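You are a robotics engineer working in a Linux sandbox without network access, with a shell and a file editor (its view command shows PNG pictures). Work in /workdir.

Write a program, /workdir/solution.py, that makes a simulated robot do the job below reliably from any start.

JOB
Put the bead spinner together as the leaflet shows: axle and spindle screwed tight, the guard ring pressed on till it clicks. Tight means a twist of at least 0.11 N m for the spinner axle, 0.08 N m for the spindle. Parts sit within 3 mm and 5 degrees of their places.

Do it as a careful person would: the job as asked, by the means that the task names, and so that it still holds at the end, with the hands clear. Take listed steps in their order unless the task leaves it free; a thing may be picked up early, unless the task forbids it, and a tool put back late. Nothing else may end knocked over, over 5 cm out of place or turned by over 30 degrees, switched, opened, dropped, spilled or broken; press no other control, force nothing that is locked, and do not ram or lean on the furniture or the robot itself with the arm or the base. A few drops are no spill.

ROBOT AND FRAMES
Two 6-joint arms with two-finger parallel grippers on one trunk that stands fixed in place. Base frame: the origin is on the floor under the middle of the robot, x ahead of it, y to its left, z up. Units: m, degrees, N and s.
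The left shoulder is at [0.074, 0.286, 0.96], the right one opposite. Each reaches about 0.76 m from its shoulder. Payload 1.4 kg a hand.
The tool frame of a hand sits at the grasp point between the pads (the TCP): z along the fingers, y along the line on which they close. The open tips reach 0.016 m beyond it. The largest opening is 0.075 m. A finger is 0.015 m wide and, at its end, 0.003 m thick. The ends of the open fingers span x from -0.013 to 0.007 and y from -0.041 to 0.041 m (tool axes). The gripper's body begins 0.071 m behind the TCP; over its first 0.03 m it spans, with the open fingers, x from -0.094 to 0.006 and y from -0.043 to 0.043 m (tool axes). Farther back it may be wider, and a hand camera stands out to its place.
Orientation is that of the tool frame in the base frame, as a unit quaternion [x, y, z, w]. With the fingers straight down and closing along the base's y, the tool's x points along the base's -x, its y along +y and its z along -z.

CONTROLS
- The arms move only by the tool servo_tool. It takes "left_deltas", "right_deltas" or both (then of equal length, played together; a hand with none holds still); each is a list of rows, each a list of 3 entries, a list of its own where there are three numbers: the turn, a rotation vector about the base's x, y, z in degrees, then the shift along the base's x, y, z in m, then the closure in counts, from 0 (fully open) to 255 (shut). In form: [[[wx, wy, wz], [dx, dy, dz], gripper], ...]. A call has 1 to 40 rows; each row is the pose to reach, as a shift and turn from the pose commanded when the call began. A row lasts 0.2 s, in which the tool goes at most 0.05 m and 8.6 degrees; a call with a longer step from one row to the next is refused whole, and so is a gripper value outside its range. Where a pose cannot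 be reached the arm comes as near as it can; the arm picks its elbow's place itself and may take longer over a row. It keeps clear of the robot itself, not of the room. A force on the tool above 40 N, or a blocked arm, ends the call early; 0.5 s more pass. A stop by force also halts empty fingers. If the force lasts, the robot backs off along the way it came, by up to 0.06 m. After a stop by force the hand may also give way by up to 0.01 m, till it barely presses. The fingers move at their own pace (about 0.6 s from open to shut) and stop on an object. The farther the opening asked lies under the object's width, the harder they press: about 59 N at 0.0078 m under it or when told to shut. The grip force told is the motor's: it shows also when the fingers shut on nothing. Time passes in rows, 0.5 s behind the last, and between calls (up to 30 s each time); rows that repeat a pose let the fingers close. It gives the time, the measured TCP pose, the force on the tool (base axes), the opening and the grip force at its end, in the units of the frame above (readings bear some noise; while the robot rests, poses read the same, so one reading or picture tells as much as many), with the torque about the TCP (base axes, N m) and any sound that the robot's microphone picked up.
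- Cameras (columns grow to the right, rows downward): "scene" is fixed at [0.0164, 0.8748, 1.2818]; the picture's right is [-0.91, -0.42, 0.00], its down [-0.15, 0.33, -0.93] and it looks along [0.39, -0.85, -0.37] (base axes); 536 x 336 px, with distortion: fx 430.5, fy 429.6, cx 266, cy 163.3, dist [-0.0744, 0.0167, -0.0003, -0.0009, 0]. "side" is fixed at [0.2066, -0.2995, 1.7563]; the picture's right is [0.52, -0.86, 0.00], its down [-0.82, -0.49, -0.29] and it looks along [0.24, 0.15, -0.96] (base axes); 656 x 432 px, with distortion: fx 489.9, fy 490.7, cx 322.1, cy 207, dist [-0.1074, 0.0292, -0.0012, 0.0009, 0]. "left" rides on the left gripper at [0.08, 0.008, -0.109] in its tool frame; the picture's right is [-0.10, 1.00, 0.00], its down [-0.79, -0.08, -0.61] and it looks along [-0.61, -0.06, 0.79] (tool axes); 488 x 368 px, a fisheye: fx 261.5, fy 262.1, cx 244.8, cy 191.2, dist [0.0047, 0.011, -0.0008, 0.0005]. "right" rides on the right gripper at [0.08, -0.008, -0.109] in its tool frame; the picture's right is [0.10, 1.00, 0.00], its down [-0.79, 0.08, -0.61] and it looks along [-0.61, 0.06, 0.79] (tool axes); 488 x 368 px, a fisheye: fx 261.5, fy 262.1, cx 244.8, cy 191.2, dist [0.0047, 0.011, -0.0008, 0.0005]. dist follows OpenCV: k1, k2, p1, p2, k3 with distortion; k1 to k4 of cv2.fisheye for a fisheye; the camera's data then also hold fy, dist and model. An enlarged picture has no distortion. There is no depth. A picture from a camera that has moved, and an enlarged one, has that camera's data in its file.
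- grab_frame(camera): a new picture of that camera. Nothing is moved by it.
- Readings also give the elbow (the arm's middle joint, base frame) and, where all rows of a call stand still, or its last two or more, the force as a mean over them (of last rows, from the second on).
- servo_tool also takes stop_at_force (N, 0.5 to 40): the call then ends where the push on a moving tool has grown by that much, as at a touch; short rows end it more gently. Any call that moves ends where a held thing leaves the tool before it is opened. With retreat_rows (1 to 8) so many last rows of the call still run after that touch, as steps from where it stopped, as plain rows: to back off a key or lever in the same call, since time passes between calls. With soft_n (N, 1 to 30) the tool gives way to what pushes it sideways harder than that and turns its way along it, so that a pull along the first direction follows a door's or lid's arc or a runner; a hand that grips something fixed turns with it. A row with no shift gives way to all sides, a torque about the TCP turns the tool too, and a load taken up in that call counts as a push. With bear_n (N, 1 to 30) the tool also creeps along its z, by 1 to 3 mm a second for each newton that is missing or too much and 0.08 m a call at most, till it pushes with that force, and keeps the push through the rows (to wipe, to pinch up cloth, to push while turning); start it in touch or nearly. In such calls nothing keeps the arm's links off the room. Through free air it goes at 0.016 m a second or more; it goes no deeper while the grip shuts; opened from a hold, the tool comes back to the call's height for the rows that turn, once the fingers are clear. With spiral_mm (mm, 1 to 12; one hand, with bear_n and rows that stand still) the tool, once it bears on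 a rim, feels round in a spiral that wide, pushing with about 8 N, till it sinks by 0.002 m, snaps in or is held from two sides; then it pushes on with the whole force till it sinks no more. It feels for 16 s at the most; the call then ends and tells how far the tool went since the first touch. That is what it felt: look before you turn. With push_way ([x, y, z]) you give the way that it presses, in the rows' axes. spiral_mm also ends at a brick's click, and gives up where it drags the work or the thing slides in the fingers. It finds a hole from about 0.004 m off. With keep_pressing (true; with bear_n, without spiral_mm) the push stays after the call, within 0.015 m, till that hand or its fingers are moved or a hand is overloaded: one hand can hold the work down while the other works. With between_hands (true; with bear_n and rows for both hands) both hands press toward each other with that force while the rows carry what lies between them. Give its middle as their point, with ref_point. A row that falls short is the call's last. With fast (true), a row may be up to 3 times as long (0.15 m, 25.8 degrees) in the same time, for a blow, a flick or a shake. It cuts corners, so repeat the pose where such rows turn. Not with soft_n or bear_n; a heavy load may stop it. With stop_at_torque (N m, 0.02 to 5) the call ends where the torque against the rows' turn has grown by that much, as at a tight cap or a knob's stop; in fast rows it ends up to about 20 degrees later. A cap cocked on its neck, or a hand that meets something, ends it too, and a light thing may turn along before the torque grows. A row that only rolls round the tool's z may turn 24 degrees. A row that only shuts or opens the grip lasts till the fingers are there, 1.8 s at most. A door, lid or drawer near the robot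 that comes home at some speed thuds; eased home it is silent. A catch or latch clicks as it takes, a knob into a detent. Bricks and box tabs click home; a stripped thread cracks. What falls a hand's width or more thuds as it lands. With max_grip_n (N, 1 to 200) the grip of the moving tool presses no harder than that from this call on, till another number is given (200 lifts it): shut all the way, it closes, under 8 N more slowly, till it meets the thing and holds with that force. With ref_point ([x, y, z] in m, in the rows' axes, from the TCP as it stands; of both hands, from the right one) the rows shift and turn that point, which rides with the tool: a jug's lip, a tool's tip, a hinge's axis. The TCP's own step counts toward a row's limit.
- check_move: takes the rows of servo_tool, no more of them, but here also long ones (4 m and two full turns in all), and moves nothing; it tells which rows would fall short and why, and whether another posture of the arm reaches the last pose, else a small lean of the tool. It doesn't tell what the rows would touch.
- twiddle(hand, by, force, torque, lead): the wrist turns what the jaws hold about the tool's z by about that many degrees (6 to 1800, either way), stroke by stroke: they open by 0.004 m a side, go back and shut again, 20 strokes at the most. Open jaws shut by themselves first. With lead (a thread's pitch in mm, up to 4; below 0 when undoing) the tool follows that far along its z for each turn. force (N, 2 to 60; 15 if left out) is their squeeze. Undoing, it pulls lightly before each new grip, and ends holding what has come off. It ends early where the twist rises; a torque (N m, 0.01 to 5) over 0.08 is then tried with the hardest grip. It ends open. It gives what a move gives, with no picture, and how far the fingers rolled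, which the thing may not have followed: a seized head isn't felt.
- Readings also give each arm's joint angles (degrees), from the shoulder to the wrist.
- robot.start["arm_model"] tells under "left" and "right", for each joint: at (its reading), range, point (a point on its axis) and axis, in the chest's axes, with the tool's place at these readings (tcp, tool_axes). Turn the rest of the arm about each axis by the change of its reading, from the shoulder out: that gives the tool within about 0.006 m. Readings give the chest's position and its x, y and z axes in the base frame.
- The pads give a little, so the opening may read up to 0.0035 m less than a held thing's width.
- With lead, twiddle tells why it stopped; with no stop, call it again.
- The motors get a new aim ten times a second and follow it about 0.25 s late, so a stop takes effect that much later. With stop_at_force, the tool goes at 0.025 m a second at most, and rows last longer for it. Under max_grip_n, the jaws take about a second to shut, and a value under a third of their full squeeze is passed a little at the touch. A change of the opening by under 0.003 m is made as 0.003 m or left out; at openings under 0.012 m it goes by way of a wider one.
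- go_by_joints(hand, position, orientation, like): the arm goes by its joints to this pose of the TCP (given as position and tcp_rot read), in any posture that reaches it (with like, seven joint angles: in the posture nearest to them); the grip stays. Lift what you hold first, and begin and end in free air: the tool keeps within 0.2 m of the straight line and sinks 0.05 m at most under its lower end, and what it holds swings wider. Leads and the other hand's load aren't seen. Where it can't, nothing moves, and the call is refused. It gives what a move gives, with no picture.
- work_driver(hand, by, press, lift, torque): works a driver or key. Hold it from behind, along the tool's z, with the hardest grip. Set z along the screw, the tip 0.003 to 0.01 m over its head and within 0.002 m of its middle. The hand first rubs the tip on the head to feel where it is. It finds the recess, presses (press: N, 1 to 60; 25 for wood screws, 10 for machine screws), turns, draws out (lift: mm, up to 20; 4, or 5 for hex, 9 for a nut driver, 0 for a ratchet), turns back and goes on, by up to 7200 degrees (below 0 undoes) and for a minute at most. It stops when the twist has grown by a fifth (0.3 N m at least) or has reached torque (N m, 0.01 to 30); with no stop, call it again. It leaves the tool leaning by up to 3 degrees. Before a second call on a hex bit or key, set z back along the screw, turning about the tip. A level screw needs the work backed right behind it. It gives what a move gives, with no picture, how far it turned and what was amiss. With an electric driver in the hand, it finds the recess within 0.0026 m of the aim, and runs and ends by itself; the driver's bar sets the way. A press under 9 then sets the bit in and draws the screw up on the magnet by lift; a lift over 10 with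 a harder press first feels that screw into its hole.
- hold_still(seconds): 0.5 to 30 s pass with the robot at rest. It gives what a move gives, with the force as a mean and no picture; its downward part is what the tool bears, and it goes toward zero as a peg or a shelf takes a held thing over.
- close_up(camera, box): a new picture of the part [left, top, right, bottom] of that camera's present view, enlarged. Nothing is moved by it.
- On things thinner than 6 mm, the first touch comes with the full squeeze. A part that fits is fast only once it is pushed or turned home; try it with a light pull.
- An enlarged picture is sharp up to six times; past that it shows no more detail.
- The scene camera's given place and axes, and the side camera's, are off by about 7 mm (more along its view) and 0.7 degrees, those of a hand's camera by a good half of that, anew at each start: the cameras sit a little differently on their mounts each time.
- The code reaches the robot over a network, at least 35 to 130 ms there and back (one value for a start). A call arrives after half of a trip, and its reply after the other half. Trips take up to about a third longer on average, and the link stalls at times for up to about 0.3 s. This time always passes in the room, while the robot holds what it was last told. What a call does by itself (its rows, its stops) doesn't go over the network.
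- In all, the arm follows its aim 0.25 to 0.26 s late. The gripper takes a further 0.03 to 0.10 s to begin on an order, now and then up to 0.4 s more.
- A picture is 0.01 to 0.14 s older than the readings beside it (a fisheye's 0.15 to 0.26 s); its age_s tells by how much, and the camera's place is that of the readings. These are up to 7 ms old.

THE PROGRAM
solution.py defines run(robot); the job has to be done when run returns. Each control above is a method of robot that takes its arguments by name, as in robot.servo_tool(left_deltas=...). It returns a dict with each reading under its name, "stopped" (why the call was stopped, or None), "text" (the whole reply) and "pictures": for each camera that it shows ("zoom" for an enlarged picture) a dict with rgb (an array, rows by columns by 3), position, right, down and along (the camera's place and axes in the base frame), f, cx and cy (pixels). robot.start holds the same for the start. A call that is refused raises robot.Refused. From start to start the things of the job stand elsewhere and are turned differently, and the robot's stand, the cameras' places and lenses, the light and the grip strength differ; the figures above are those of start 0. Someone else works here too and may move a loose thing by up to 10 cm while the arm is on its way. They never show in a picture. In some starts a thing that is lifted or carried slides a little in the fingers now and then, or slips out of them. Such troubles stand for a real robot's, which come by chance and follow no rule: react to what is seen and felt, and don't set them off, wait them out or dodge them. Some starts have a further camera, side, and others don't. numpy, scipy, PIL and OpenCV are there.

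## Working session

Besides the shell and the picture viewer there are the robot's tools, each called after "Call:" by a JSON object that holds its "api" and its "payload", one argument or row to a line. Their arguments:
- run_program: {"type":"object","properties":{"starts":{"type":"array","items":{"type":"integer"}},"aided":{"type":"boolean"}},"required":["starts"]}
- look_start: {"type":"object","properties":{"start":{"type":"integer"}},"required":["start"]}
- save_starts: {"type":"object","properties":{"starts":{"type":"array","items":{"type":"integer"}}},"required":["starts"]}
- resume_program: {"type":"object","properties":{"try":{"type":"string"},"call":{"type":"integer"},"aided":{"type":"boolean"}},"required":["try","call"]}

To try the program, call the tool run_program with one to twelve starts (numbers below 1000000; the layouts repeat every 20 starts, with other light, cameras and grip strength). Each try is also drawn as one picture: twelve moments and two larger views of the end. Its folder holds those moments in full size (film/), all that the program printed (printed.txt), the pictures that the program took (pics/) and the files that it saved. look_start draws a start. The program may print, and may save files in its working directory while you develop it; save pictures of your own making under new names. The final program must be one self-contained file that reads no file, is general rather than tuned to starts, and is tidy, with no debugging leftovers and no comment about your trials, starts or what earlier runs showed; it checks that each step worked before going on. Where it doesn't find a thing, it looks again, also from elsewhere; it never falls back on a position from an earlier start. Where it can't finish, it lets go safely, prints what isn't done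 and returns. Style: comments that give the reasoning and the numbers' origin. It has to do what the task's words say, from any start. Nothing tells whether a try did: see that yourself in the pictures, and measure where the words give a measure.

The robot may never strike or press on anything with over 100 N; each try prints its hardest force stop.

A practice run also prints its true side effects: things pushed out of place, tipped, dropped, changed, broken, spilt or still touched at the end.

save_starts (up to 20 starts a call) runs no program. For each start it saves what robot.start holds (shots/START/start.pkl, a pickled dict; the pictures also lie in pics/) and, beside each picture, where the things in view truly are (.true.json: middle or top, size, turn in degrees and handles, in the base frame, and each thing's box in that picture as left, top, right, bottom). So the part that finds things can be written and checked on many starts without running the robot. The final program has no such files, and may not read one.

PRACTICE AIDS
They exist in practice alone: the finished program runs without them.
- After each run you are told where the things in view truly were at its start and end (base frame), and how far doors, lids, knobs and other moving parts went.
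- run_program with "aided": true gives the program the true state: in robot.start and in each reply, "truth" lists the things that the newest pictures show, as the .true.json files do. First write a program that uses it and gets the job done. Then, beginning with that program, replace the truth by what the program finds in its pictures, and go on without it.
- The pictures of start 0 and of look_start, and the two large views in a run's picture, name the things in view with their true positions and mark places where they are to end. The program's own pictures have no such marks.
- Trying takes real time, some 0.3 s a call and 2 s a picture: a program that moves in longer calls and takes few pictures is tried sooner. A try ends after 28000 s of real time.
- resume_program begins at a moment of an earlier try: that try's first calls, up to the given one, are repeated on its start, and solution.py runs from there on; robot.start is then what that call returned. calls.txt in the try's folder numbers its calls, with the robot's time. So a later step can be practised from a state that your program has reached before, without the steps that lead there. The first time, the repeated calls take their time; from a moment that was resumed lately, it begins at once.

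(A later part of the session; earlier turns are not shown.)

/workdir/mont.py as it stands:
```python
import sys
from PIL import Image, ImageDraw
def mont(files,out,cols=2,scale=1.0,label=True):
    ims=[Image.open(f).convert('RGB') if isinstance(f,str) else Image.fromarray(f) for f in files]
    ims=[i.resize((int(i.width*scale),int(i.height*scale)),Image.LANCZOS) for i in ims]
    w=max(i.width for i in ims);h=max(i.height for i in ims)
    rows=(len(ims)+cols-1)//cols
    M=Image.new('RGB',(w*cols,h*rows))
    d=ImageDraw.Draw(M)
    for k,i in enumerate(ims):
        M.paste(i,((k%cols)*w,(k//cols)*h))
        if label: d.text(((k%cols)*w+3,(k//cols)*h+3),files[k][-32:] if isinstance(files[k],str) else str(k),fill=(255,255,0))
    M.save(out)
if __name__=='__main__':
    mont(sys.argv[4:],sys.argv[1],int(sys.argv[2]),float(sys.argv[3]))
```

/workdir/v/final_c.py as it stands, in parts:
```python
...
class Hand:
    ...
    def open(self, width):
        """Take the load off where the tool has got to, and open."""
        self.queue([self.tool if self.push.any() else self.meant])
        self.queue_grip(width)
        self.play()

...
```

Call:
{"api": "run_program", "payload": {
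  "starts": [324,325,326,327,328,329,330,331,332,333,334,335]
}}

```text
start 324: the program ran to its end; ended at 1122 s after 578 calls; force stops 0; side effects: none; picture: runs/068_start324/film.png
truly, at the start (base frame, m): spinner foot middle [0.536, -0.102, 0.75], turned -92.0 degrees; ball bearing middle [0.512, -0.23, 0.768], turned 90.0 degrees; ball bearing middle [0.428, -0.23, 0.768], turned 90.0 degrees; spacer sleeve middle [0.47, -0.23, 0.773], turned 90.0 degrees; spinner bowl middle [0.567, 0.113, 0.77], turned 92.0 degrees; beading needle middle [0.599, -0.232, 0.796], turned 110.0 degrees; spinner axle middle [0.484, -0.325, 0.753], turned -15.0 degrees; guard ring middle [0.441, 0.07, 0.752], turned 86.0 degrees; spindle middle [0.388, -0.294, 0.75], turned 162.0 degrees; peg block middle [0.518, -0.23, 0.755], turned -90.0 degrees; brake cheek middle [0.458, -0.465, 0.774], turned -93.0 degrees; plain cheek middle [0.528, -0.465, 0.771], turned -86.0 degrees; brake cheek middle [0.458, -0.545, 0.774], turned -87.0 degrees; coil bridge middle [0.603, -0.425, 0.779], turned 3.0 degrees; plain cheek middle [0.528, -0.545, 0.771], turned -94.0 degrees
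truly, at the end (base frame, m): spinner foot middle [0.53, -0.094, 0.75], turned -96.0 degrees; ball bearing middle [0.533, -0.071, 0.8], turned 52.0 degrees; ball bearing middle [0.533, -0.071, 0.778], turned -63.0 degrees; spacer sleeve middle [0.533, -0.071, 0.789], turned -66.0 degrees; spinner bowl middle [0.533, -0.071, 0.803], turned -31.0 degrees; beading needle middle [0.53, -0.157, 0.797], turned -97.0 degrees; spinner axle middle [0.533, -0.071, 0.779], turned 177.0 degrees; guard ring middle [0.533, -0.071, 0.814], turned -19.0 degrees; spindle middle [0.533, -0.071, 0.858], turned 90.0 degrees; brake cheek middle [0.458, -0.465, 0.774], turned -93.0 degrees; brake cheek middle [0.458, -0.545, 0.774], turned -87.0 degrees; plain cheek middle [0.528, -0.465, 0.771], turned -86.0 degrees; plain cheek middle [0.528, -0.545, 0.771], turned -94.0 degrees; seed bead dish middle [0.433, -0.67, 0.753], turned 90.0 degrees; peg block middle [0.517, -0.229, 0.755], turned -89.0 degrees; coil bridge middle [0.603, -0.425, 0.779], turned 3.0 degrees
Trouble: stopped in row 6 (right hand): the held thing left the tool; the commanded pose is now the measured one
The bead spinner is put together.

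start 325: the program ran to its end; ended at 1167 s after 627 calls; force stops 0; side effects: none; picture: runs/068_start325/film.png
truly, at the start (base frame, m): spinner foot middle [0.514, -0.072, 0.75], turned -90.0 degrees; ball bearing middle [0.456, -0.271, 0.768], turned 95.0 degrees; ball bearing middle [0.372, -0.279, 0.768], turned 95.0 degrees; spacer sleeve middle [0.414, -0.275, 0.773], turned 95.0 degrees; spinner bowl middle [0.514, 0.104, 0.77], turned 89.0 degrees; beading needle middle [0.543, -0.266, 0.796], turned 115.0 degrees; spinner axle middle [0.422, -0.192, 0.753], turned 69.0 degrees; guard ring middle [0.365, -0.006, 0.752], turned 52.0 degrees; spindle middle [0.336, -0.152, 0.75], turned 118.0 degrees; peg block middle [0.462, -0.271, 0.755], turned -85.0 degrees; brake cheek middle [0.408, -0.465, 0.774], turned -93.0 degrees; plain cheek middle [0.478, -0.465, 0.771], turned -86.0 degrees; coil bridge middle [0.553, -0.425, 0.779], turned 3.0 degrees; brake cheek middle [0.408, -0.545, 0.774], turned -87.0 degrees; plain cheek middle [0.478, -0.545, 0.771], turned -94.0 degrees; leaflet middle [0.697, -0.07, 0.873], turned -90.0 degrees
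truly, at the end (base frame, m): spinner foot middle [0.514, -0.066, 0.75], turned -94.0 degrees; ball bearing middle [0.516, -0.043, 0.8], turned 143.0 degrees; spinner bowl middle [0.516, -0.043, 0.803], turned 39.0 degrees; beading needle middle [0.517, -0.13, 0.797], turned -94.0 degrees; spinner axle middle [0.516, -0.043, 0.779], turned -164.0 degrees; guard ring middle [0.516, -0.043, 0.814], turned -78.0 degrees; spindle middle [0.516, -0.043, 0.858], turned 51.0 degrees; brake cheek middle [0.408, -0.465, 0.774], turned -93.0 degrees; brake cheek middle [0.408, -0.545, 0.774], turned -87.0 degrees; plain cheek middle [0.478, -0.465, 0.771], turned -86.0 degrees; plain cheek middle [0.478, -0.545, 0.771], turned -94.0 degrees; peg block middle [0.465, -0.272, 0.755], turned -85.0 degrees; seed bead dish middle [0.383, -0.67, 0.753], turned 90.0 degrees; coil bridge middle [0.553, -0.425, 0.779], turned 3.0 degrees; coil bridge middle [0.553, -0.535, 0.779], turned -3.0 degrees
The bead spinner is put together.

start 326: the program ran to its end; ended at 1267 s after 683 calls; force stops 0; side effects: none; picture: runs/068_start326/film.png
truly, at the start (base frame, m): spinner foot middle [0.404, -0.105, 0.75], turned -87.0 degrees; ball bearing middle [0.362, -0.273, 0.768], turned 89.0 degrees; ball bearing middle [0.278, -0.271, 0.768], turned 89.0 degrees; spacer sleeve middle [0.32, -0.272, 0.773], turned 89.0 degrees; spinner bowl middle [0.357, 0.07, 0.77], turned 99.0 degrees; beading needle middle [0.45, -0.276, 0.796], turned 109.0 degrees; spinner axle middle [0.283, -0.22, 0.75], turned 40.0 degrees; guard ring middle [0.268, -0.085, 0.752], turned 91.0 degrees; spindle middle [0.417, -0.387, 0.75], turned -169.0 degrees; peg block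 middle [0.368, -0.273, 0.755], turned -91.0 degrees; brake cheek middle [0.308, -0.515, 0.774], turned -93.0 degrees; coil bridge middle [0.453, -0.475, 0.779], turned 3.0 degrees; plain cheek middle [0.378, -0.515, 0.771], turned -86.0 degrees; leaflet middle [0.597, -0.137, 0.873], turned -90.0 degrees; brake cheek middle [0.308, -0.595, 0.774], turned -87.0 degrees; plain cheek middle [0.378, -0.595, 0.771], turned -94.0 degrees
truly, at the end (base frame, m): spinner foot middle [0.402, -0.103, 0.75], turned -89.0 degrees; ball bearing middle [0.402, -0.079, 0.8], turned 106.0 degrees; ball bearing middle [0.402, -0.079, 0.778], turned -28.0 degrees; spacer sleeve middle [0.402, -0.079, 0.789], turned 16.0 degrees; spinner bowl middle [0.402, -0.08, 0.803], turned -35.0 degrees; beading needle middle [0.41, -0.165, 0.797], turned -88.0 degrees; spinner axle middle [0.402, -0.08, 0.779], turned 50.0 degrees; guard ring middle [0.402, -0.08, 0.814], turned -86.0 degrees; spindle middle [0.402, -0.08, 0.858], turned 123.0 degrees; brake cheek middle [0.308, -0.515, 0.774], turned -93.0 degrees; plain cheek middle [0.378, -0.515, 0.771], turned -86.0 degrees; brake cheek middle [0.308, -0.595, 0.774], turned -87.0 degrees; peg block middle [0.367, -0.274, 0.755], turned -91.0 degrees; plain cheek middle [0.378, -0.595, 0.771], turned -94.0 degrees; coil bridge middle [0.453, -0.475, 0.779], turned 3.0 degrees; coil bridge middle [0.453, -0.585, 0.779], turned -3.0 degrees
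The bead spinner is put together.

start 327: the program ran to its end; ended at 1371 s after 754 calls; force stops 0; side effects: none; picture: runs/068_start327/film.png
truly, at the start (base frame, m): spinner foot middle [0.512, 0.093, 0.75], turned 95.0 degrees; ball bearing middle [0.437, -0.064, 0.768], turned 84.0 degrees; ball bearing middle [0.354, -0.054, 0.768], turned 84.0 degrees; spacer sleeve middle [0.395, -0.059, 0.773], turned 84.0 degrees; spinner bowl middle [0.518, 0.249, 0.77], turned 91.0 degrees; beading needle middle [0.524, -0.076, 0.796], turned 104.0 degrees; spinner axle middle [0.373, -0.147, 0.753], turned 137.0 degrees; guard ring middle [0.372, 0.268, 0.752], turned -113.0 degrees; spindle middle [0.365, 0.063, 0.75], turned 177.0 degrees; peg block middle [0.443, -0.064, 0.755], turned -96.0 degrees; brake cheek middle [0.408, -0.315, 0.774], turned -93.0 degrees; leaflet middle [0.699, 0.071, 0.873], turned -90.0 degrees; plain cheek middle [0.478, -0.315, 0.771], turned -86.0 degrees; coil bridge middle [0.553, -0.275, 0.779], turned 3.0 degrees; brake cheek middle [0.408, -0.395, 0.774], turned -87.0 degrees
truly, at the end (base frame, m): spinner foot middle [0.512, 0.097, 0.75], turned 92.0 degrees; ball bearing middle [0.512, 0.074, 0.8], turned 45.0 degrees; ball bearing middle [0.512, 0.074, 0.778], turned 90.0 degrees; spacer sleeve middle [0.512, 0.074, 0.789], turned 90.0 degrees; spinner bowl middle [0.512, 0.074, 0.803], turned 8.0 degrees; beading needle middle [0.503, 0.16, 0.797], turned 93.0 degrees; spinner axle middle [0.512, 0.074, 0.779], turned -162.0 degrees; guard ring middle [0.512, 0.074, 0.814], turned 155.0 degrees; spindle middle [0.512, 0.074, 0.858], turned 20.0 degrees; brake cheek middle [0.408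, -0.395, 0.774], turned -87.0 degrees; brake cheek middle [0.408, -0.315, 0.774], turned -93.0 degrees; seed bead dish middle [0.383, -0.52, 0.753], turned 90.0 degrees; plain cheek middle [0.478, -0.395, 0.771], turned -94.0 degrees; plain cheek middle [0.478, -0.315, 0.771], turned -86.0 degrees; coil bridge middle [0.553, -0.385, 0.779], turned -3.0 degrees; coil bridge middle [0.553, -0.275, 0.779], turned 3.0 degrees
Trouble: the hand has no room to put the axle in
Trouble: the needle does not go in
The bead spinner is put together.

start 328: the program ran to its end; ended at 1152 s after 588 calls; force stops 0; side effects: none; picture: runs/068_start328/film.png
truly, at the start (base frame, m): spinner foot middle [0.562, 0.007, 0.75], turned -93.0 degrees; ball bearing middle [0.511, -0.12, 0.768], turned 91.0 degrees; ball bearing middle [0.427, -0.121, 0.768], turned 91.0 degrees; spacer sleeve middle [0.469, -0.121, 0.773], turned 91.0 degrees; spinner bowl middle [0.577, 0.226, 0.77], turned 88.0 degrees; beading needle middle [0.599, -0.121, 0.796], turned 111.0 degrees; spinner axle middle [0.516, -0.21, 0.753], turned -39.0 degrees; guard ring middle [0.45, 0.169, 0.752], turned 89.0 degrees; spindle middle [0.428, 0.061, 0.75], turned 167.0 degrees; brake cheek middle [0.458, -0.445, 0.774], turned -87.0 degrees; brake cheek middle [0.458, -0.365, 0.774], turned -93.0 degrees; seed bead dish middle [0.433, -0.57, 0.753], turned 90.0 degrees; plain cheek middle [0.528, -0.445, 0.771], turned -94.0 degrees; plain cheek middle [0.528, -0.365, 0.771], turned -86.0 degrees; coil bridge middle [0.603, -0.435, 0.779], turned -3.0 degrees; coil bridge middle [0.603, -0.325, 0.779], turned 3.0 degrees
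truly, at the end (base frame, m): spinner foot middle [0.563, 0.008, 0.75], turned -92.0 degrees; ball bearing middle [0.564, 0.031, 0.8], turned 154.0 degrees; ball bearing middle [0.564, 0.031, 0.778], turned 110.0 degrees; spacer sleeve middle [0.564, 0.031, 0.789], turned 155.0 degrees; spinner bowl middle [0.564, 0.031, 0.803], turned 35.0 degrees; beading needle middle [0.568, -0.054, 0.797], turned -91.0 degrees; spinner axle middle [0.564, 0.031, 0.779], turned 169.0 degrees; guard ring middle [0.564, 0.031, 0.814], turned -20.0 degrees; spindle middle [0.564, 0.031, 0.858], turned 127.0 degrees; brake cheek middle [0.458, -0.445, 0.774], turned -87.0 degrees; brake cheek middle [0.458, -0.365, 0.774], turned -93.0 degrees; seed bead dish middle [0.433, -0.57, 0.753], turned 90.0 degrees; plain cheek middle [0.528, -0.445, 0.771], turned -94.0 degrees; plain cheek middle [0.528, -0.365, 0.771], turned -86.0 degrees; coil bridge middle [0.603, -0.435, 0.779], turned -3.0 degrees; coil bridge middle [0.603, -0.325, 0.779], turned 3.0 degrees
The bead spinner is put together.

start 329: the program ran to its end; ended at 1084 s after 547 calls; force stops 0; side effects: none; picture: runs/068_start329/film.png
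truly, at the start (base frame, m): spinner foot middle [0.49, 0.055, 0.75], turned -90.0 degrees; ball bearing middle [0.462, -0.08, 0.768], turned 90.0 degrees; ball bearing middle [0.378, -0.08, 0.768], turned 90.0 degrees; spacer sleeve middle [0.42, -0.08, 0.773], turned 90.0 degrees; spinner bowl middle [0.507, 0.263, 0.77], turned 80.0 degrees; beading needle middle [0.549, -0.082, 0.796], turned 110.0 degrees; spinner axle middle [0.404, -0.172, 0.753], turned -36.0 degrees; guard ring middle [0.365, 0.217, 0.752], turned -173.0 degrees; spindle middle [0.381, -0.003, 0.75], turned -123.0 degrees; brake cheek middle [0.408, -0.395, 0.774], turned -87.0 degrees; seed bead dish middle [0.383, -0.52, 0.753], turned 90.0 degrees; brake cheek middle [0.408, -0.315, 0.774], turned -93.0 degrees; plain cheek middle [0.478, -0.395, 0.771], turned -94.0 degrees; plain cheek middle [0.478, -0.315, 0.771], turned -86.0 degrees; peg block middle [0.468, -0.08, 0.755], turned -90.0 degrees; coil bridge middle [0.553, -0.385, 0.779], turned -3.0 degrees
truly, at the end (base frame, m): spinner foot middle [0.486, 0.065, 0.75], turned -94.0 degrees; ball bearing middle [0.488, 0.087, 0.8], turned 25.0 degrees; ball bearing middle [0.488, 0.087, 0.778], turned -62.0 degrees; spacer sleeve middle [0.488, 0.088, 0.789], turned -153.0 degrees; spinner bowl middle [0.488, 0.088, 0.803], turned -81.0 degrees; beading needle middle [0.489, 0.001, 0.797], turned -95.0 degrees; spinner axle middle [0.488, 0.088, 0.779], turned -118.0 degrees; guard ring middle [0.488, 0.088, 0.814], turned 105.0 degrees; spindle middle [0.488, 0.088, 0.858], turned 77.0 degrees; brake cheek middle [0.408, -0.395, 0.774], turned -87.0 degrees; brake cheek middle [0.408, -0.315, 0.774], turned -93.0 degrees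; seed bead dish middle [0.383, -0.52, 0.753], turned 90.0 degrees; plain cheek middle [0.478, -0.395, 0.771], turned -94.0 degrees; plain cheek middle [0.478, -0.315, 0.771], turned -86.0 degrees; coil bridge middle [0.553, -0.385, 0.779], turned -3.0 degrees; warp spool middle [0.383, -0.72, 0.758], turned 90.0 degrees
The bead spinner is put together.

start 330: the program ran to its end; ended at 1239 s after 622 calls; force stops 0; side effects: none; picture: runs/068_start330/film.png
truly, at the start (base frame, m): spinner foot middle [0.464, -0.097, 0.75], turned -87.0 degrees; ball bearing middle [0.388, -0.274, 0.768], turned 91.0 degrees; ball bearing middle [0.304, -0.276, 0.768], turned 91.0 degrees; spacer sleeve middle [0.346, -0.275, 0.773], turned 91.0 degrees; spinner bowl middle [0.459, 0.086, 0.77], turned 88.0 degrees; beading needle middle [0.476, -0.275, 0.796], turned 111.0 degrees; spinner axle middle [0.335, -0.083, 0.753], turned -11.0 degrees; guard ring middle [0.331, 0.064, 0.752], turned -84.0 degrees; spindle middle [0.296, -0.159, 0.75], turned -178.0 degrees; peg block middle [0.394, -0.274, 0.755], turned -89.0 degrees; brake cheek middle [0.358, -0.465, 0.774], turned -93.0 degrees; plain cheek middle [0.428, -0.465, 0.771], turned -86.0 degrees; coil bridge middle [0.503, -0.425, 0.779], turned 3.0 degrees; brake cheek middle [0.358, -0.545, 0.774], turned -87.0 degrees; plain cheek middle [0.428, -0.545, 0.771], turned -94.0 degrees; leaflet middle [0.64, -0.075, 0.873], turned -90.0 degrees
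truly, at the end (base frame, m): spinner foot middle [0.459, -0.093, 0.75], turned -90.0 degrees; ball bearing middle [0.459, -0.069, 0.8], turned -7.0 degrees; ball bearing middle [0.459, -0.069, 0.778], turned -52.0 degrees; spacer sleeve middle [0.459, -0.069, 0.789], turned -97.0 degrees; spinner bowl middle [0.459, -0.07, 0.803], turned -41.0 degrees; beading needle middle [0.466, -0.155, 0.797], turned -90.0 degrees; spinner axle middle [0.459, -0.07, 0.779], turned -43.0 degrees; guard ring middle [0.459, -0.07, 0.814], turned 124.0 degrees; spindle middle [0.459, -0.07, 0.858], turned 109.0 degrees; brake cheek middle [0.358, -0.465, 0.774], turned -93.0 degrees; brake cheek middle [0.358, -0.545, 0.774], turned -87.0 degrees; plain cheek middle [0.428, -0.465, 0.771], turned -86.0 degrees; plain cheek middle [0.428, -0.545, 0.771], turned -94.0 degrees; peg block middle [0.395, -0.274, 0.755], turned -89.0 degrees; coil bridge middle [0.503, -0.425, 0.779], turned 3.0 degrees; seed bead dish middle [0.333, -0.67, 0.753], turned 90.0 degrees
Trouble: the axle is not where it should be
The bead spinner is put together.

start 331: the program ran to its end; ended at 1203 s after 594 calls; force stops 0; side effects: none; picture: runs/068_start331/film.png
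truly, at the start (base frame, m): spinner foot middle [0.417, -0.059, 0.75], turned -83.0 degrees; ball bearing middle [0.333, -0.209, 0.768], turned 93.0 degrees; ball bearing middle [0.249, -0.213, 0.768], turned 93.0 degrees; spacer sleeve middle [0.291, -0.211, 0.773], turned 93.0 degrees; spinner bowl middle [0.419, 0.128, 0.77], turned -89.0 degrees; beading needle middle [0.42, -0.207, 0.796], turned 113.0 degrees; spinner axle middle [0.277, -0.007, 0.753], turned -166.0 degrees; guard ring middle [0.291, 0.118, 0.752], turned 84.0 degrees; spindle middle [0.292, -0.095, 0.75], turned 106.0 degrees; peg block middle [0.339, -0.208, 0.755], turned -87.0 degrees; coil bridge middle [0.453, -0.425, 0.779], turned 3.0 degrees; brake cheek middle [0.308, -0.465, 0.774], turned -93.0 degrees; plain cheek middle [0.378, -0.465, 0.771], turned -86.0 degrees; leaflet middle [0.597, -0.07, 0.873], turned -90.0 degrees; brake cheek middle [0.308, -0.545, 0.774], turned -87.0 degrees; plain cheek middle [0.378, -0.545, 0.771], turned -94.0 degrees
truly, at the end (base frame, m): spinner foot middle [0.412, -0.056, 0.75], turned -87.0 degrees; ball bearing middle [0.411, -0.033, 0.8], turned -24.0 degrees; ball bearing middle [0.411, -0.033, 0.778], turned 4.0 degrees; spacer sleeve middle [0.411, -0.033, 0.789], turned -41.0 degrees; spinner bowl middle [0.411, -0.033, 0.803], turned -179.0 degrees; beading needle middle [0.423, -0.119, 0.797], turned -88.0 degrees; spinner axle middle [0.411, -0.033, 0.779], turned -107.0 degrees; guard ring middle [0.411, -0.033, 0.814], turned -88.0 degrees; spindle middle [0.411, -0.033, 0.858], turned 48.0 degrees; brake cheek middle [0.308, -0.465, 0.774], turned -93.0 degrees; brake cheek middle [0.308, -0.545, 0.774], turned -87.0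 degrees; plain cheek middle [0.378, -0.465, 0.771], turned -86.0 degrees; plain cheek middle [0.378, -0.545, 0.771], turned -94.0 degrees; coil bridge middle [0.453, -0.425, 0.779], turned 3.0 degrees; coil bridge middle [0.453, -0.535, 0.779], turned -3.0 degrees; peg block middle [0.339, -0.209, 0.755], turned -87.0 degrees
The bead spinner is put together.

start 332: the program ran to its end; ended at 1265 s after 703 calls; force stops 0; side effects: none; picture: runs/068_start332/film.png
truly, at the start (base frame, m): spinner foot middle [0.568, 0.029, 0.75], turned -93.0 degrees; ball bearing middle [0.514, -0.125, 0.768], turned 90.0 degrees; ball bearing middle [0.43, -0.125, 0.768], turned 90.0 degrees; spacer sleeve middle [0.472, -0.125, 0.773], turned 90.0 degrees; spinner bowl middle [0.461, 0.234, 0.77], turned -180.0 degrees; beading needle middle [0.601, -0.128, 0.796], turned 110.0 degrees; spinner axle middle [0.48, -0.21, 0.753], turned 72.0 degrees; guard ring middle [0.423, 0.091, 0.752], turned -77.0 degrees; spindle middle [0.413, -0.042, 0.75], turned -163.0 degrees; brake cheek middle [0.458, -0.445, 0.774], turned -87.0 degrees; brake cheek middle [0.458, -0.365, 0.774], turned -93.0 degrees; seed bead dish middle [0.433, -0.57, 0.753], turned 90.0 degrees; plain cheek middle [0.528, -0.445, 0.771], turned -94.0 degrees; plain cheek middle [0.528, -0.365, 0.771], turned -86.0 degrees; peg block middle [0.52, -0.125, 0.755], turned -90.0 degrees; coil bridge middle [0.603, -0.435, 0.779], turned -3.0 degrees
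truly, at the end (base frame, m): spinner foot middle [0.56, 0.035, 0.75], turned -100.0 degrees; ball bearing middle [0.564, 0.058, 0.8], turned 146.0 degrees; ball bearing middle [0.564, 0.058, 0.778], turned -70.0 degrees; spacer sleeve middle [0.564, 0.058, 0.789], turned -163.0 degrees; spinner bowl middle [0.564, 0.058, 0.803], turned 110.0 degrees; beading needle middle [0.555, -0.029, 0.797], turned -102.0 degrees; spinner axle middle [0.564, 0.058, 0.779], turned 160.0 degrees; guard ring middle [0.564, 0.058, 0.814], turned -137.0 degrees; spindle middle [0.564, 0.058, 0.858], turned 178.0 degrees; brake cheek middle [0.458, -0.445, 0.774], turned -87.0 degrees; brake cheek middle [0.458, -0.365, 0.774], turned -93.0 degrees; seed bead dish middle [0.433, -0.57, 0.753], turned 90.0 degrees; plain cheek middle [0.528, -0.445, 0.771], turned -94.0 degrees; plain cheek middle [0.528, -0.365, 0.771], turned -86.0 degrees; coil bridge middle [0.603, -0.435, 0.779], turned -3.0 degrees; coil bridge middle [0.603, -0.325, 0.779], turned 3.0 degrees
Trouble: the sleeve is not as it should be in the fingers
The bead spinner is put together.

start 333: the program ran to its end; ended at 1215 s after 603 calls; force stops 0; side effects: none; picture: runs/068_start333/film.png
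truly, at the start (base frame, m): spinner foot middle [0.513, -0.073, 0.75], turned -90.0 degrees; ball bearing middle [0.439, -0.205, 0.768], turned 84.0 degrees; ball bearing middle [0.356, -0.197, 0.768], turned 84.0 degrees; spacer sleeve middle [0.398, -0.201, 0.773], turned 84.0 degrees; spinner bowl middle [0.519, 0.103, 0.77], turned 96.0 degrees; beading needle middle [0.526, -0.217, 0.796], turned 104.0 degrees; spinner axle middle [0.481, -0.29, 0.753], turned -160.0 degrees; guard ring middle [0.387, 0.066, 0.752], turned 90.0 degrees; spindle middle [0.381, -0.051, 0.75], turned -176.0 degrees; peg block middle [0.445, -0.206, 0.755], turned -96.0 degrees; brake cheek middle [0.408, -0.465, 0.774], turned -93.0 degrees; plain cheek middle [0.478, -0.465, 0.771], turned -86.0 degrees; coil bridge middle [0.553, -0.425, 0.779], turned 3.0 degrees; brake cheek middle [0.408, -0.545, 0.774], turned -87.0 degrees; plain cheek middle [0.478, -0.545, 0.771], turned -94.0 degrees; leaflet middle [0.692, -0.091, 0.873], turned -90.0 degrees
truly, at the end (base frame, m): spinner foot middle [0.51, -0.07, 0.75], turned -93.0 degrees; ball bearing middle [0.511, -0.047, 0.8], turned 176.0 degrees; ball bearing middle [0.511, -0.047, 0.778], turned 132.0 degrees; spacer sleeve middle [0.512, -0.047, 0.789], turned 131.0 degrees; spinner bowl middle [0.511, -0.047, 0.803], turned 85.0 degrees; beading needle middle [0.514, -0.133, 0.797], turned -93.0 degrees; spinner axle middle [0.511, -0.047, 0.779], turned 165.0 degrees; guard ring middle [0.511, -0.047, 0.814], turned 58.0 degrees; spindle middle [0.511, -0.048, 0.858], turned 149.0 degrees; brake cheek middle [0.408, -0.465, 0.774], turned -93.0 degrees; brake cheek middle [0.408, -0.545, 0.774], turned -87.0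 degrees; plain cheek middle [0.478, -0.465, 0.771], turned -86.0 degrees; plain cheek middle [0.478, -0.545, 0.771], turned -94.0 degrees; seed bead dish middle [0.383, -0.67, 0.753], turned 90.0 degrees; peg block middle [0.445, -0.207, 0.755], turned -96.0 degrees; coil bridge middle [0.553, -0.425, 0.779], turned 3.0 degrees
Trouble: stopped in row 5 (left hand): the held thing left the tool; the commanded pose is now the measured one
The bead spinner is put together.

start 334: the program ran to its end; ended at 1110 s after 549 calls; force stops 0; side effects: none; picture: runs/068_start334/film.png
truly, at the start (base frame, m): spinner foot middle [0.514, -0.091, 0.75], turned -92.0 degrees; ball bearing middle [0.456, -0.277, 0.768], turned 86.0 degrees; ball bearing middle [0.372, -0.272, 0.768], turned 86.0 degrees; spacer sleeve middle [0.414, -0.274, 0.773], turned 86.0 degrees; spinner bowl middle [0.525, 0.126, 0.77], turned 86.0 degrees; beading needle middle [0.543, -0.285, 0.796], turned 106.0 degrees; spinner axle middle [0.364, -0.023, 0.753], turned 105.0 degrees; guard ring middle [0.385, 0.099, 0.752], turned -104.0 degrees; spindle middle [0.393, -0.138, 0.75], turned -78.0 degrees; peg block middle [0.462, -0.278, 0.755], turned -94.0 degrees; brake cheek middle [0.408, -0.465, 0.774], turned -93.0 degrees; plain cheek middle [0.478, -0.465, 0.771], turned -86.0 degrees; coil bridge middle [0.553, -0.425, 0.779], turned 3.0 degrees; brake cheek middle [0.408, -0.545, 0.774], turned -87.0 degrees; plain cheek middle [0.478, -0.545, 0.771], turned -94.0 degrees; coil bridge middle [0.553, -0.535, 0.779], turned -3.0 degrees
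truly, at the end (base frame, m): spinner foot middle [0.509, -0.087, 0.75], turned -97.0 degrees; ball bearing middle [0.512, -0.064, 0.8], turned 67.0 degrees; ball bearing middle [0.512, -0.064, 0.778], turned 15.0 degrees; spacer sleeve middle [0.512, -0.064, 0.789], turned 61.0 degrees; spinner bowl middle [0.512, -0.065, 0.803], turned 41.0 degrees; beading needle middle [0.509, -0.151, 0.797], turned -99.0 degrees; spinner axle middle [0.512, -0.065, 0.779], turned -153.0 degrees; guard ring middle [0.512, -0.065, 0.814], turned -159.0 degrees; spindle middle [0.512, -0.065, 0.858], turned 137.0 degrees; brake cheek middle [0.408, -0.465, 0.774], turned -93.0 degrees; brake cheek middle [0.408, -0.545, 0.774], turned -87.0 degrees; plain cheek middle [0.478, -0.465, 0.771], turned -86.0 degrees; plain cheek middle [0.478, -0.545, 0.771], turned -94.0 degrees; peg block middle [0.461, -0.277, 0.755], turned -94.0 degrees; seed bead dish middle [0.383, -0.67, 0.753], turned 90.0 degrees; coil bridge middle [0.553, -0.425, 0.779], turned 3.0 degrees
The bead spinner is put together.

start 335: the program ran to its end; ended at 1119 s after 564 calls; force stops 0; side effects: none; picture: runs/068_start335/film.png
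truly, at the start (base frame, m): spinner foot middle [0.556, -0.039, 0.75], turned -87.0 degrees; ball bearing middle [0.49, -0.178, 0.768], turned 85.0 degrees; ball bearing middle [0.407, -0.17, 0.768], turned 85.0 degrees; spacer sleeve middle [0.448, -0.174, 0.773], turned 85.0 degrees; spinner bowl middle [0.562, 0.131, 0.77], turned 91.0 degrees; beading needle middle [0.577, -0.188, 0.796], turned 105.0 degrees; spinner axle middle [0.411, -0.084, 0.753], turned 62.0 degrees; guard ring middle [0.418, 0.151, 0.752], turned 127.0 degrees; spindle middle [0.411, 0.015, 0.75], turned 110.0 degrees; peg block middle [0.496, -0.178, 0.755], turned -95.0 degrees; brake cheek middle [0.458, -0.415, 0.774], turned -93.0 degrees; plain cheek middle [0.528, -0.415, 0.771], turned -86.0 degrees; brake cheek middle [0.458, -0.495, 0.774], turned -87.0 degrees; coil bridge middle [0.603, -0.375, 0.779], turned 3.0 degrees; plain cheek middle [0.528, -0.495, 0.771], turned -94.0 degrees; coil bridge middle [0.603, -0.485, 0.779], turned -3.0 degrees
truly, at the end (base frame, m): spinner foot middle [0.553, -0.037, 0.75], turned -88.0 degrees; ball bearing middle [0.552, -0.014, 0.8], turned 157.0 degrees; ball bearing middle [0.552, -0.014, 0.778], turned 38.0 degrees; spacer sleeve middle [0.552, -0.014, 0.789], turned -7.0 degrees; spinner bowl middle [0.552, -0.014, 0.803], turned 122.0 degrees; beading needle middle [0.562, -0.099, 0.797], turned -87.0 degrees; spinner axle middle [0.552, -0.014, 0.779], turned -167.0 degrees; guard ring middle [0.552, -0.014, 0.814], turned 79.0 degrees; spindle middle [0.552, -0.015, 0.858], turned -151.0 degrees; brake cheek middle [0.458, -0.415, 0.774], turned -93.0 degrees; brake cheek middle [0.458, -0.495, 0.774], turned -87.0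 degrees; plain cheek middle [0.528, -0.415, 0.771], turned -86.0 degrees; seed bead dish middle [0.433, -0.62, 0.753], turned 90.0 degrees; plain cheek middle [0.528, -0.495, 0.771], turned -94.0 degrees; peg block middle [0.495, -0.179, 0.755], turned -94.0 degrees; coil bridge middle [0.603, -0.375, 0.779], turned 3.0 degrees
The bead spinner is put together.
```

View /workdir/runs/068_start325/film.png

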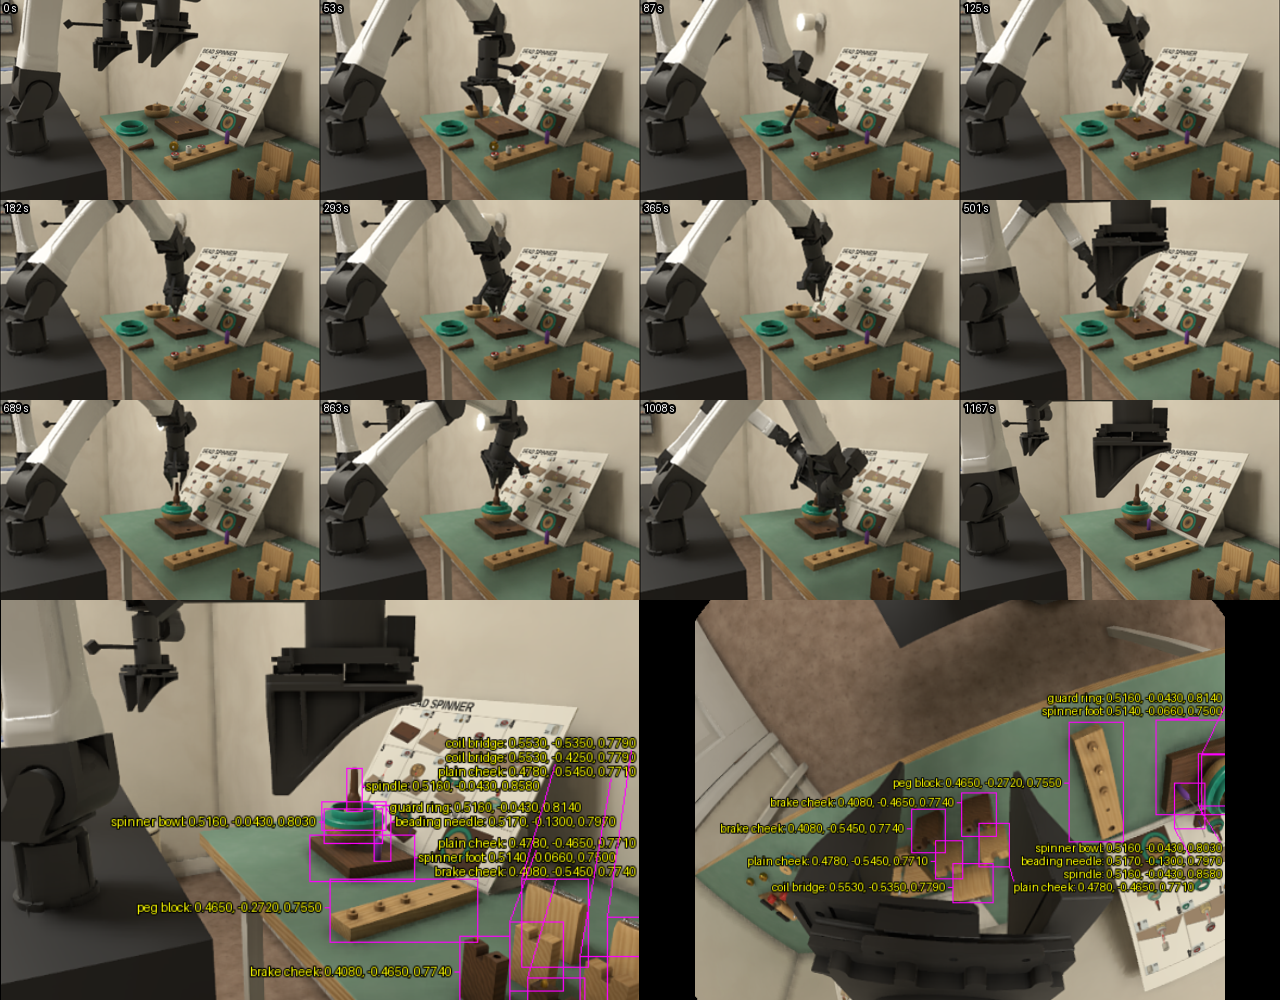

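View /workdir/runs/068_start324/film.png

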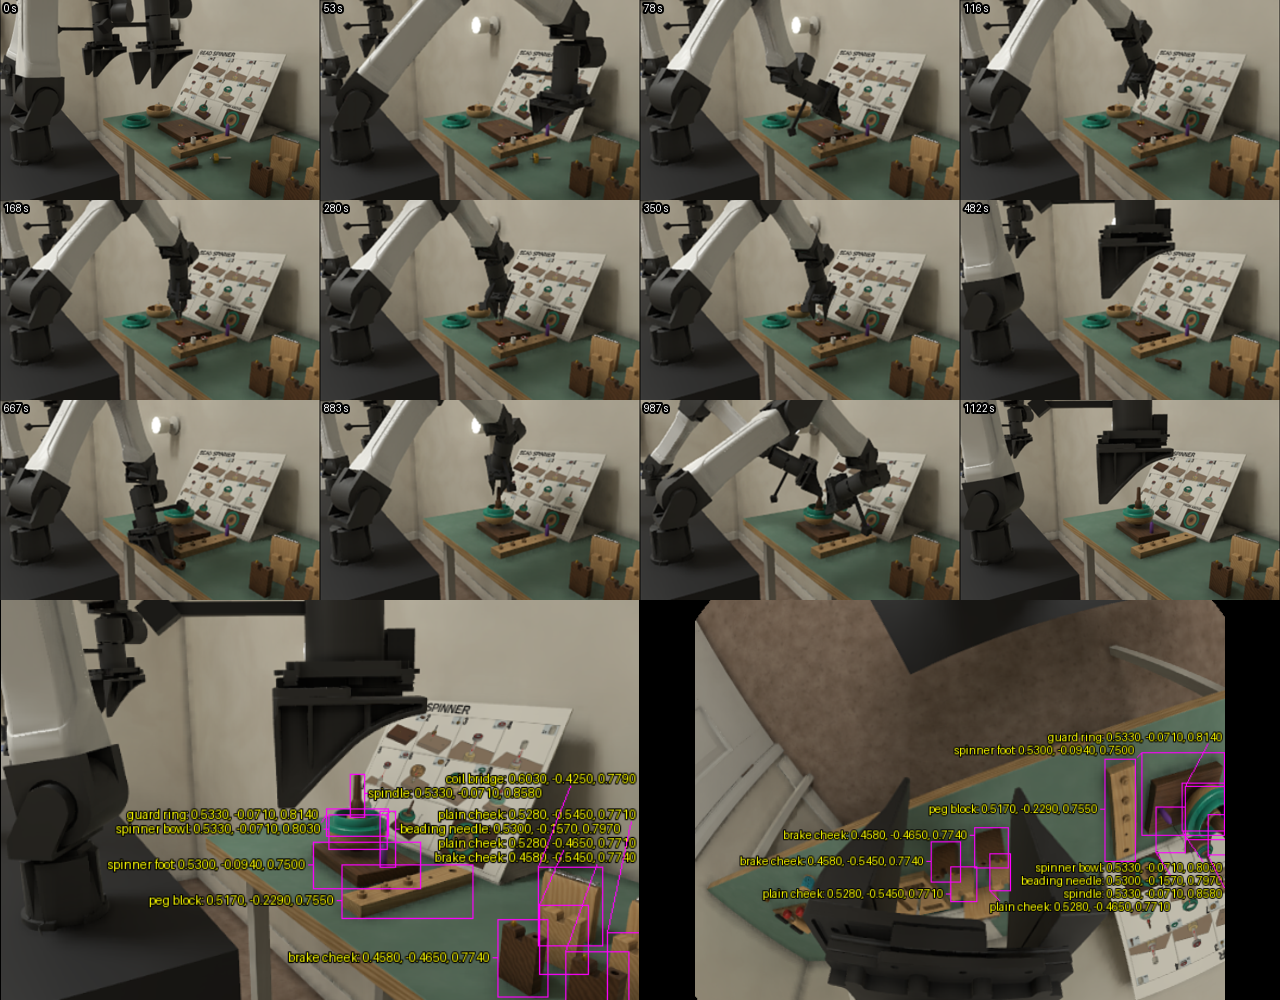

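View /workdir/runs/068_start333/film.png

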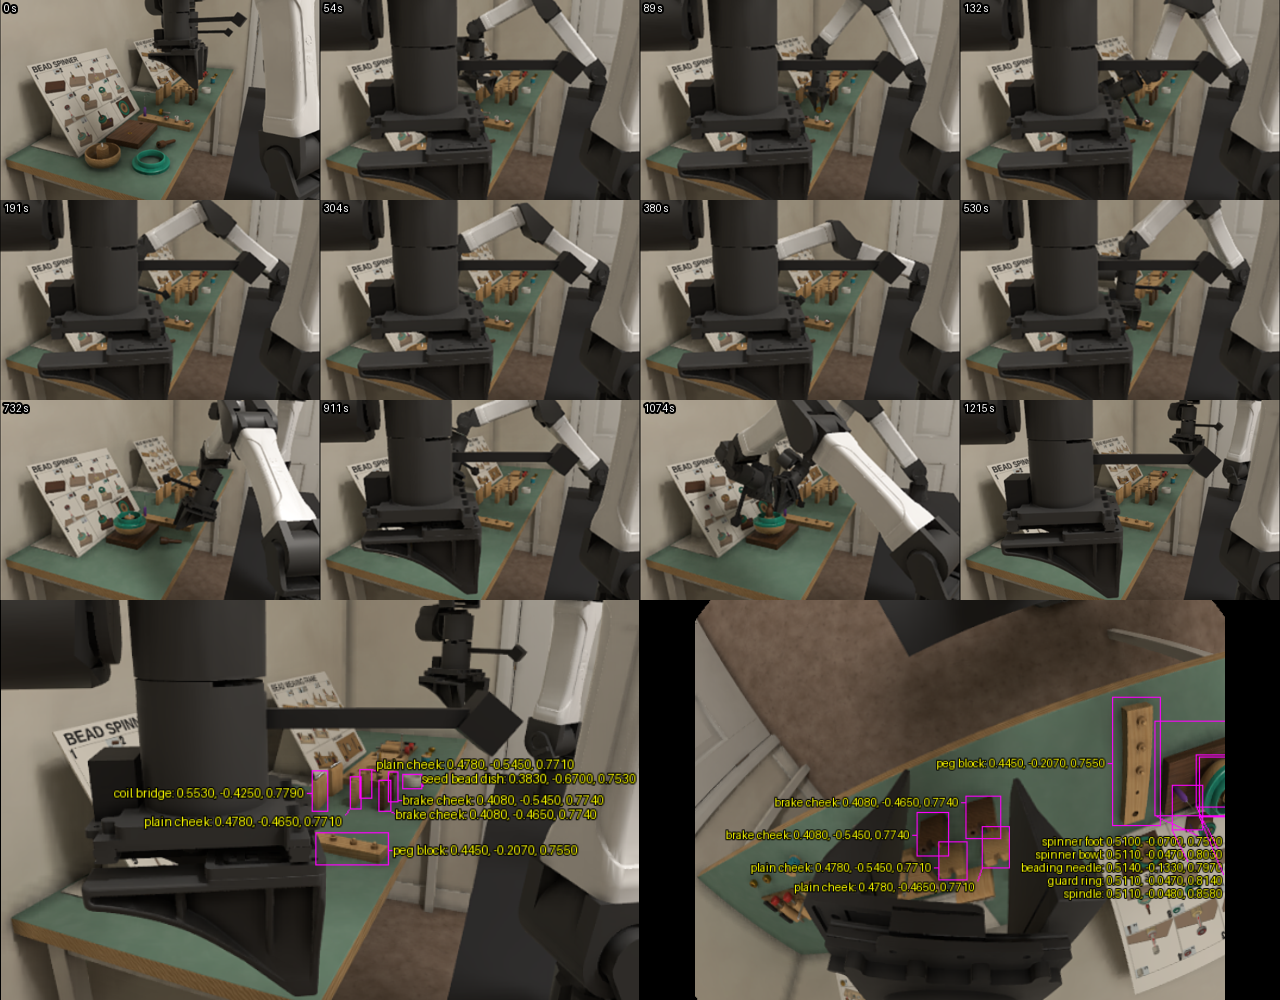

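```bash
cd /workdir; cat pm.py; ls runs/068_start324 runs/068_start324/film; grep -v -E "servo_tool$|close_up$|grab_frame$|hold_still$" runs/068_start324/calls.txt | head; grep -v -E "servo_tool$|close_up$|grab_frame$|hold_still$" runs/068_start333/calls.txt | head
```

```text
# pm.py RUN_startS out cols scale call call ...   : montage of the pictures taken at these calls (a-b ranges)
import sys,glob
from mont import mont
from PIL import Image
import numpy as np
run='runs/'+sys.argv[1]
calls=[int(l.split()[0]) for l in open(run+'/calls.txt') if 'grab_frame' in l or 'close_up' in l]
pics=[p for p in sorted(glob.glob(run+'/pics/*.png'),key=lambda p:int(p.split('/')[-1].split('_')[0])) if '/000_' not in p]
assert len(calls)==len(pics),(len(calls),len(pics))
want=[]
for a in sys.argv[5:]:
    lo,hi=(map(int,a.split('-')) if '-' in a else (int(a),int(a)))
    want+=[(c,p) for c,p in zip(calls,pics) if lo<=c<=hi]
print(want)
S=int(400*float(sys.argv[4]))
ims=[]
for c,p in want:
    im=Image.open(p).convert('RGB');k=S/max(im.size);im=im.resize((int(im.width*k),int(im.height*k)),Image.LANCZOS)
    ims.append((255*(np.array(im)/255.)**0.8).astype(np.uint8))
mont(ims,'v/%s.png'%sys.argv[2],int(sys.argv[3]))
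runs/068_start324:
calls.txt
film
film.png
pics
printed.txt
solution.py

runs/068_start324/film:
00_0s.png
01_53s.png
02_78s.png
03_116s.png
04_168s.png
05_280s.png
06_350s.png
07_482s.png
08_667s.png
09_883s.png
10_987s.png
11_1122s.png
```

```bash
cd /workdir; python - <<'EOF'
import re
for s in (324,327,330,332,333):
    L=[l.split() for l in open(f'runs/068_start{s}/calls.txt')]
    g=[int(l[0]) for l in L if l[3]=='grab_frame']
    # surveys: >=5 grab_frames with no close_up between
    seq=[];out=[]
    for l in L:
        if l[3]=='grab_frame': seq.append((int(l[0]),l[1]))
        elif l[3]=='close_up':
            if len(seq)>=4: out.append((seq[0],seq[-1]))
            seq=[]
    print(s,out)
EOF
```

```text
324 [((3, '5.0'), (16, '30.6')), ((372, '623.5'), (383, '644.5'))]
327 [((3, '6.5'), (16, '31.8'))]
330 [((3, '5.1'), (16, '30.8')), ((28, '64.8'), (39, '87.4'))]
332 [((3, '4.7'), (16, '28.7'))]
333 [((3, '5.2'), (16, '30.8')), ((313, '578.0'), (324, '598.3'))]
```

```bash
cd /workdir; python pm.py 068_start324 a 5 0.7 358-376 | cut -c1-400; python pm.py 068_start333 b 5 0.7 300-317 | cut -c1-400; sed -n 360,374p runs/068_start324/calls.txt | tr '\n' ';'; echo; sed -n 300,315p runs/068_start333/calls.txt | tr '\n' ';'
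```

```text
[(359, 'runs/068_start324/pics/400_zoom.png'), (366, 'runs/068_start324/pics/408_zoom.png'), (372, 'runs/068_start324/pics/414_left.png'), (374, 'runs/068_start324/pics/416_left.png'), (376, 'runs/068_start324/pics/418_left.png')]
[(301, 'runs/068_start333/pics/342_zoom.png'), (304, 'runs/068_start333/pics/345_zoom.png'), (308, 'runs/068_start333/pics/349_zoom.png'), (313, 'runs/068_start333/pics/354_left.png'), (315, 'runs/068_start333/pics/356_left.png'), (317, 'runs/068_start333/pics/358_left.png')]
360 599.7 s servo_tool;361 600.7 s servo_tool;362 601.6 s servo_tool;363 602.6 s servo_tool;364 605.0 s servo_tool;365 607.6 s servo_tool;366 607.8 s close_up;367 610.6 s servo_tool;368 612.1 s servo_tool;369 613.9 s servo_tool;370 618.7 s servo_tool;371 623.4 s servo_tool;372 623.5 s grab_frame;373 626.9 s servo_tool;374 627.0 s grab_frame;
300 559.2 s servo_tool;301 559.3 s close_up;302 561.0 s servo_tool;303 562.0 s servo_tool;304 562.1 s close_up;305 564.2 s servo_tool;306 566.2 s servo_tool;307 568.7 s servo_tool;308 568.8 s close_up;309 571.8 s servo_tool;310 573.4 s servo_tool;311 575.2 s servo_tool;312 577.9 s servo_tool;313 578.0 s grab_frame;314 581.3 s servo_tool;315 581.4 s grab_frame;
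```

View /workdir/v/a.png

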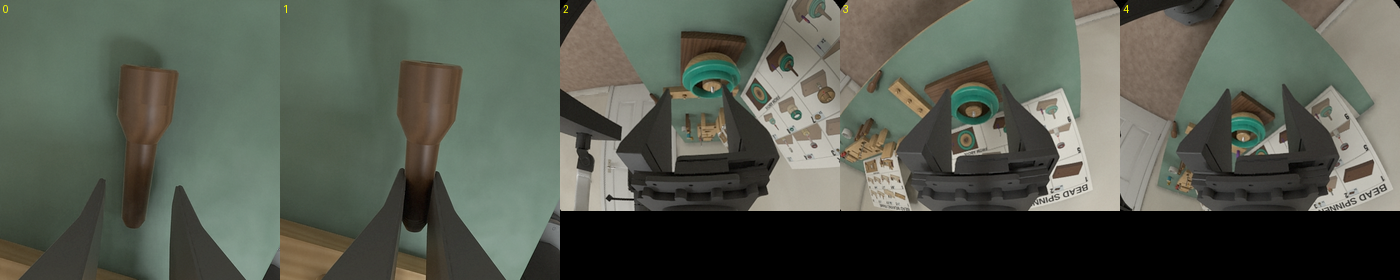

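View /workdir/v/b.png

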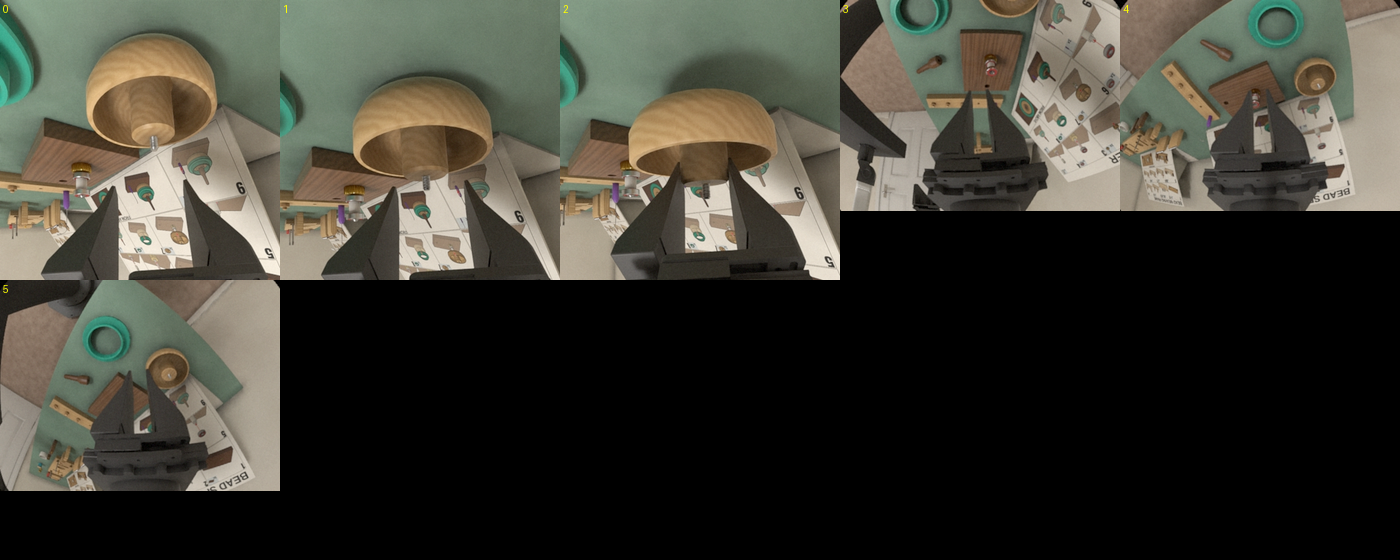

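```bash
cd /workdir; python pm.py 068_start330 a 6 0.6 14-44 | cut -c1-900; python pm.py 068_start327 b 6 0.6 17-70 | cut -c1-1400; grep -c . runs/068_start327/calls.txt
```

```text
[(14, 'runs/068_start330/pics/018_right.png'), (16, 'runs/068_start330/pics/020_right.png'), (18, 'runs/068_start330/pics/023_zoom.png'), (22, 'runs/068_start330/pics/028_zoom.png'), (24, 'runs/068_start330/pics/030_zoom.png'), (28, 'runs/068_start330/pics/035_left.png'), (30, 'runs/068_start330/pics/038_left.png'), (32, 'runs/068_start330/pics/040_left.png'), (35, 'runs/068_start330/pics/044_right.png'), (37, 'runs/068_start330/pics/047_right.png'), (39, 'runs/068_start330/pics/049_right.png'), (41, 'runs/068_start330/pics/052_zoom.png'), (43, 'runs/068_start330/pics/055_zoom.png')]
[(18, 'runs/068_start327/pics/023_zoom.png'), (22, 'runs/068_start327/pics/028_zoom.png'), (24, 'runs/068_start327/pics/030_zoom.png'), (28, 'runs/068_start327/pics/035_zoom.png'), (29, 'runs/068_start327/pics/036_zoom.png'), (30, 'runs/068_start327/pics/037_zoom.png'), (32, 'runs/068_start327/pics/040_zoom.png'), (34, 'runs/068_start327/pics/043_right.png'), (35, 'runs/068_start327/pics/044_zoom.png'), (40, 'runs/068_start327/pics/049_zoom.png'), (41, 'runs/068_start327/pics/050_zoom.png'), (44, 'runs/068_start327/pics/054_zoom.png'), (51, 'runs/068_start327/pics/062_zoom.png'), (53, 'runs/068_start327/pics/064_zoom.png'), (60, 'runs/068_start327/pics/073_zoom.png'), (65, 'runs/068_start327/pics/078_zoom.png')]
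754
```

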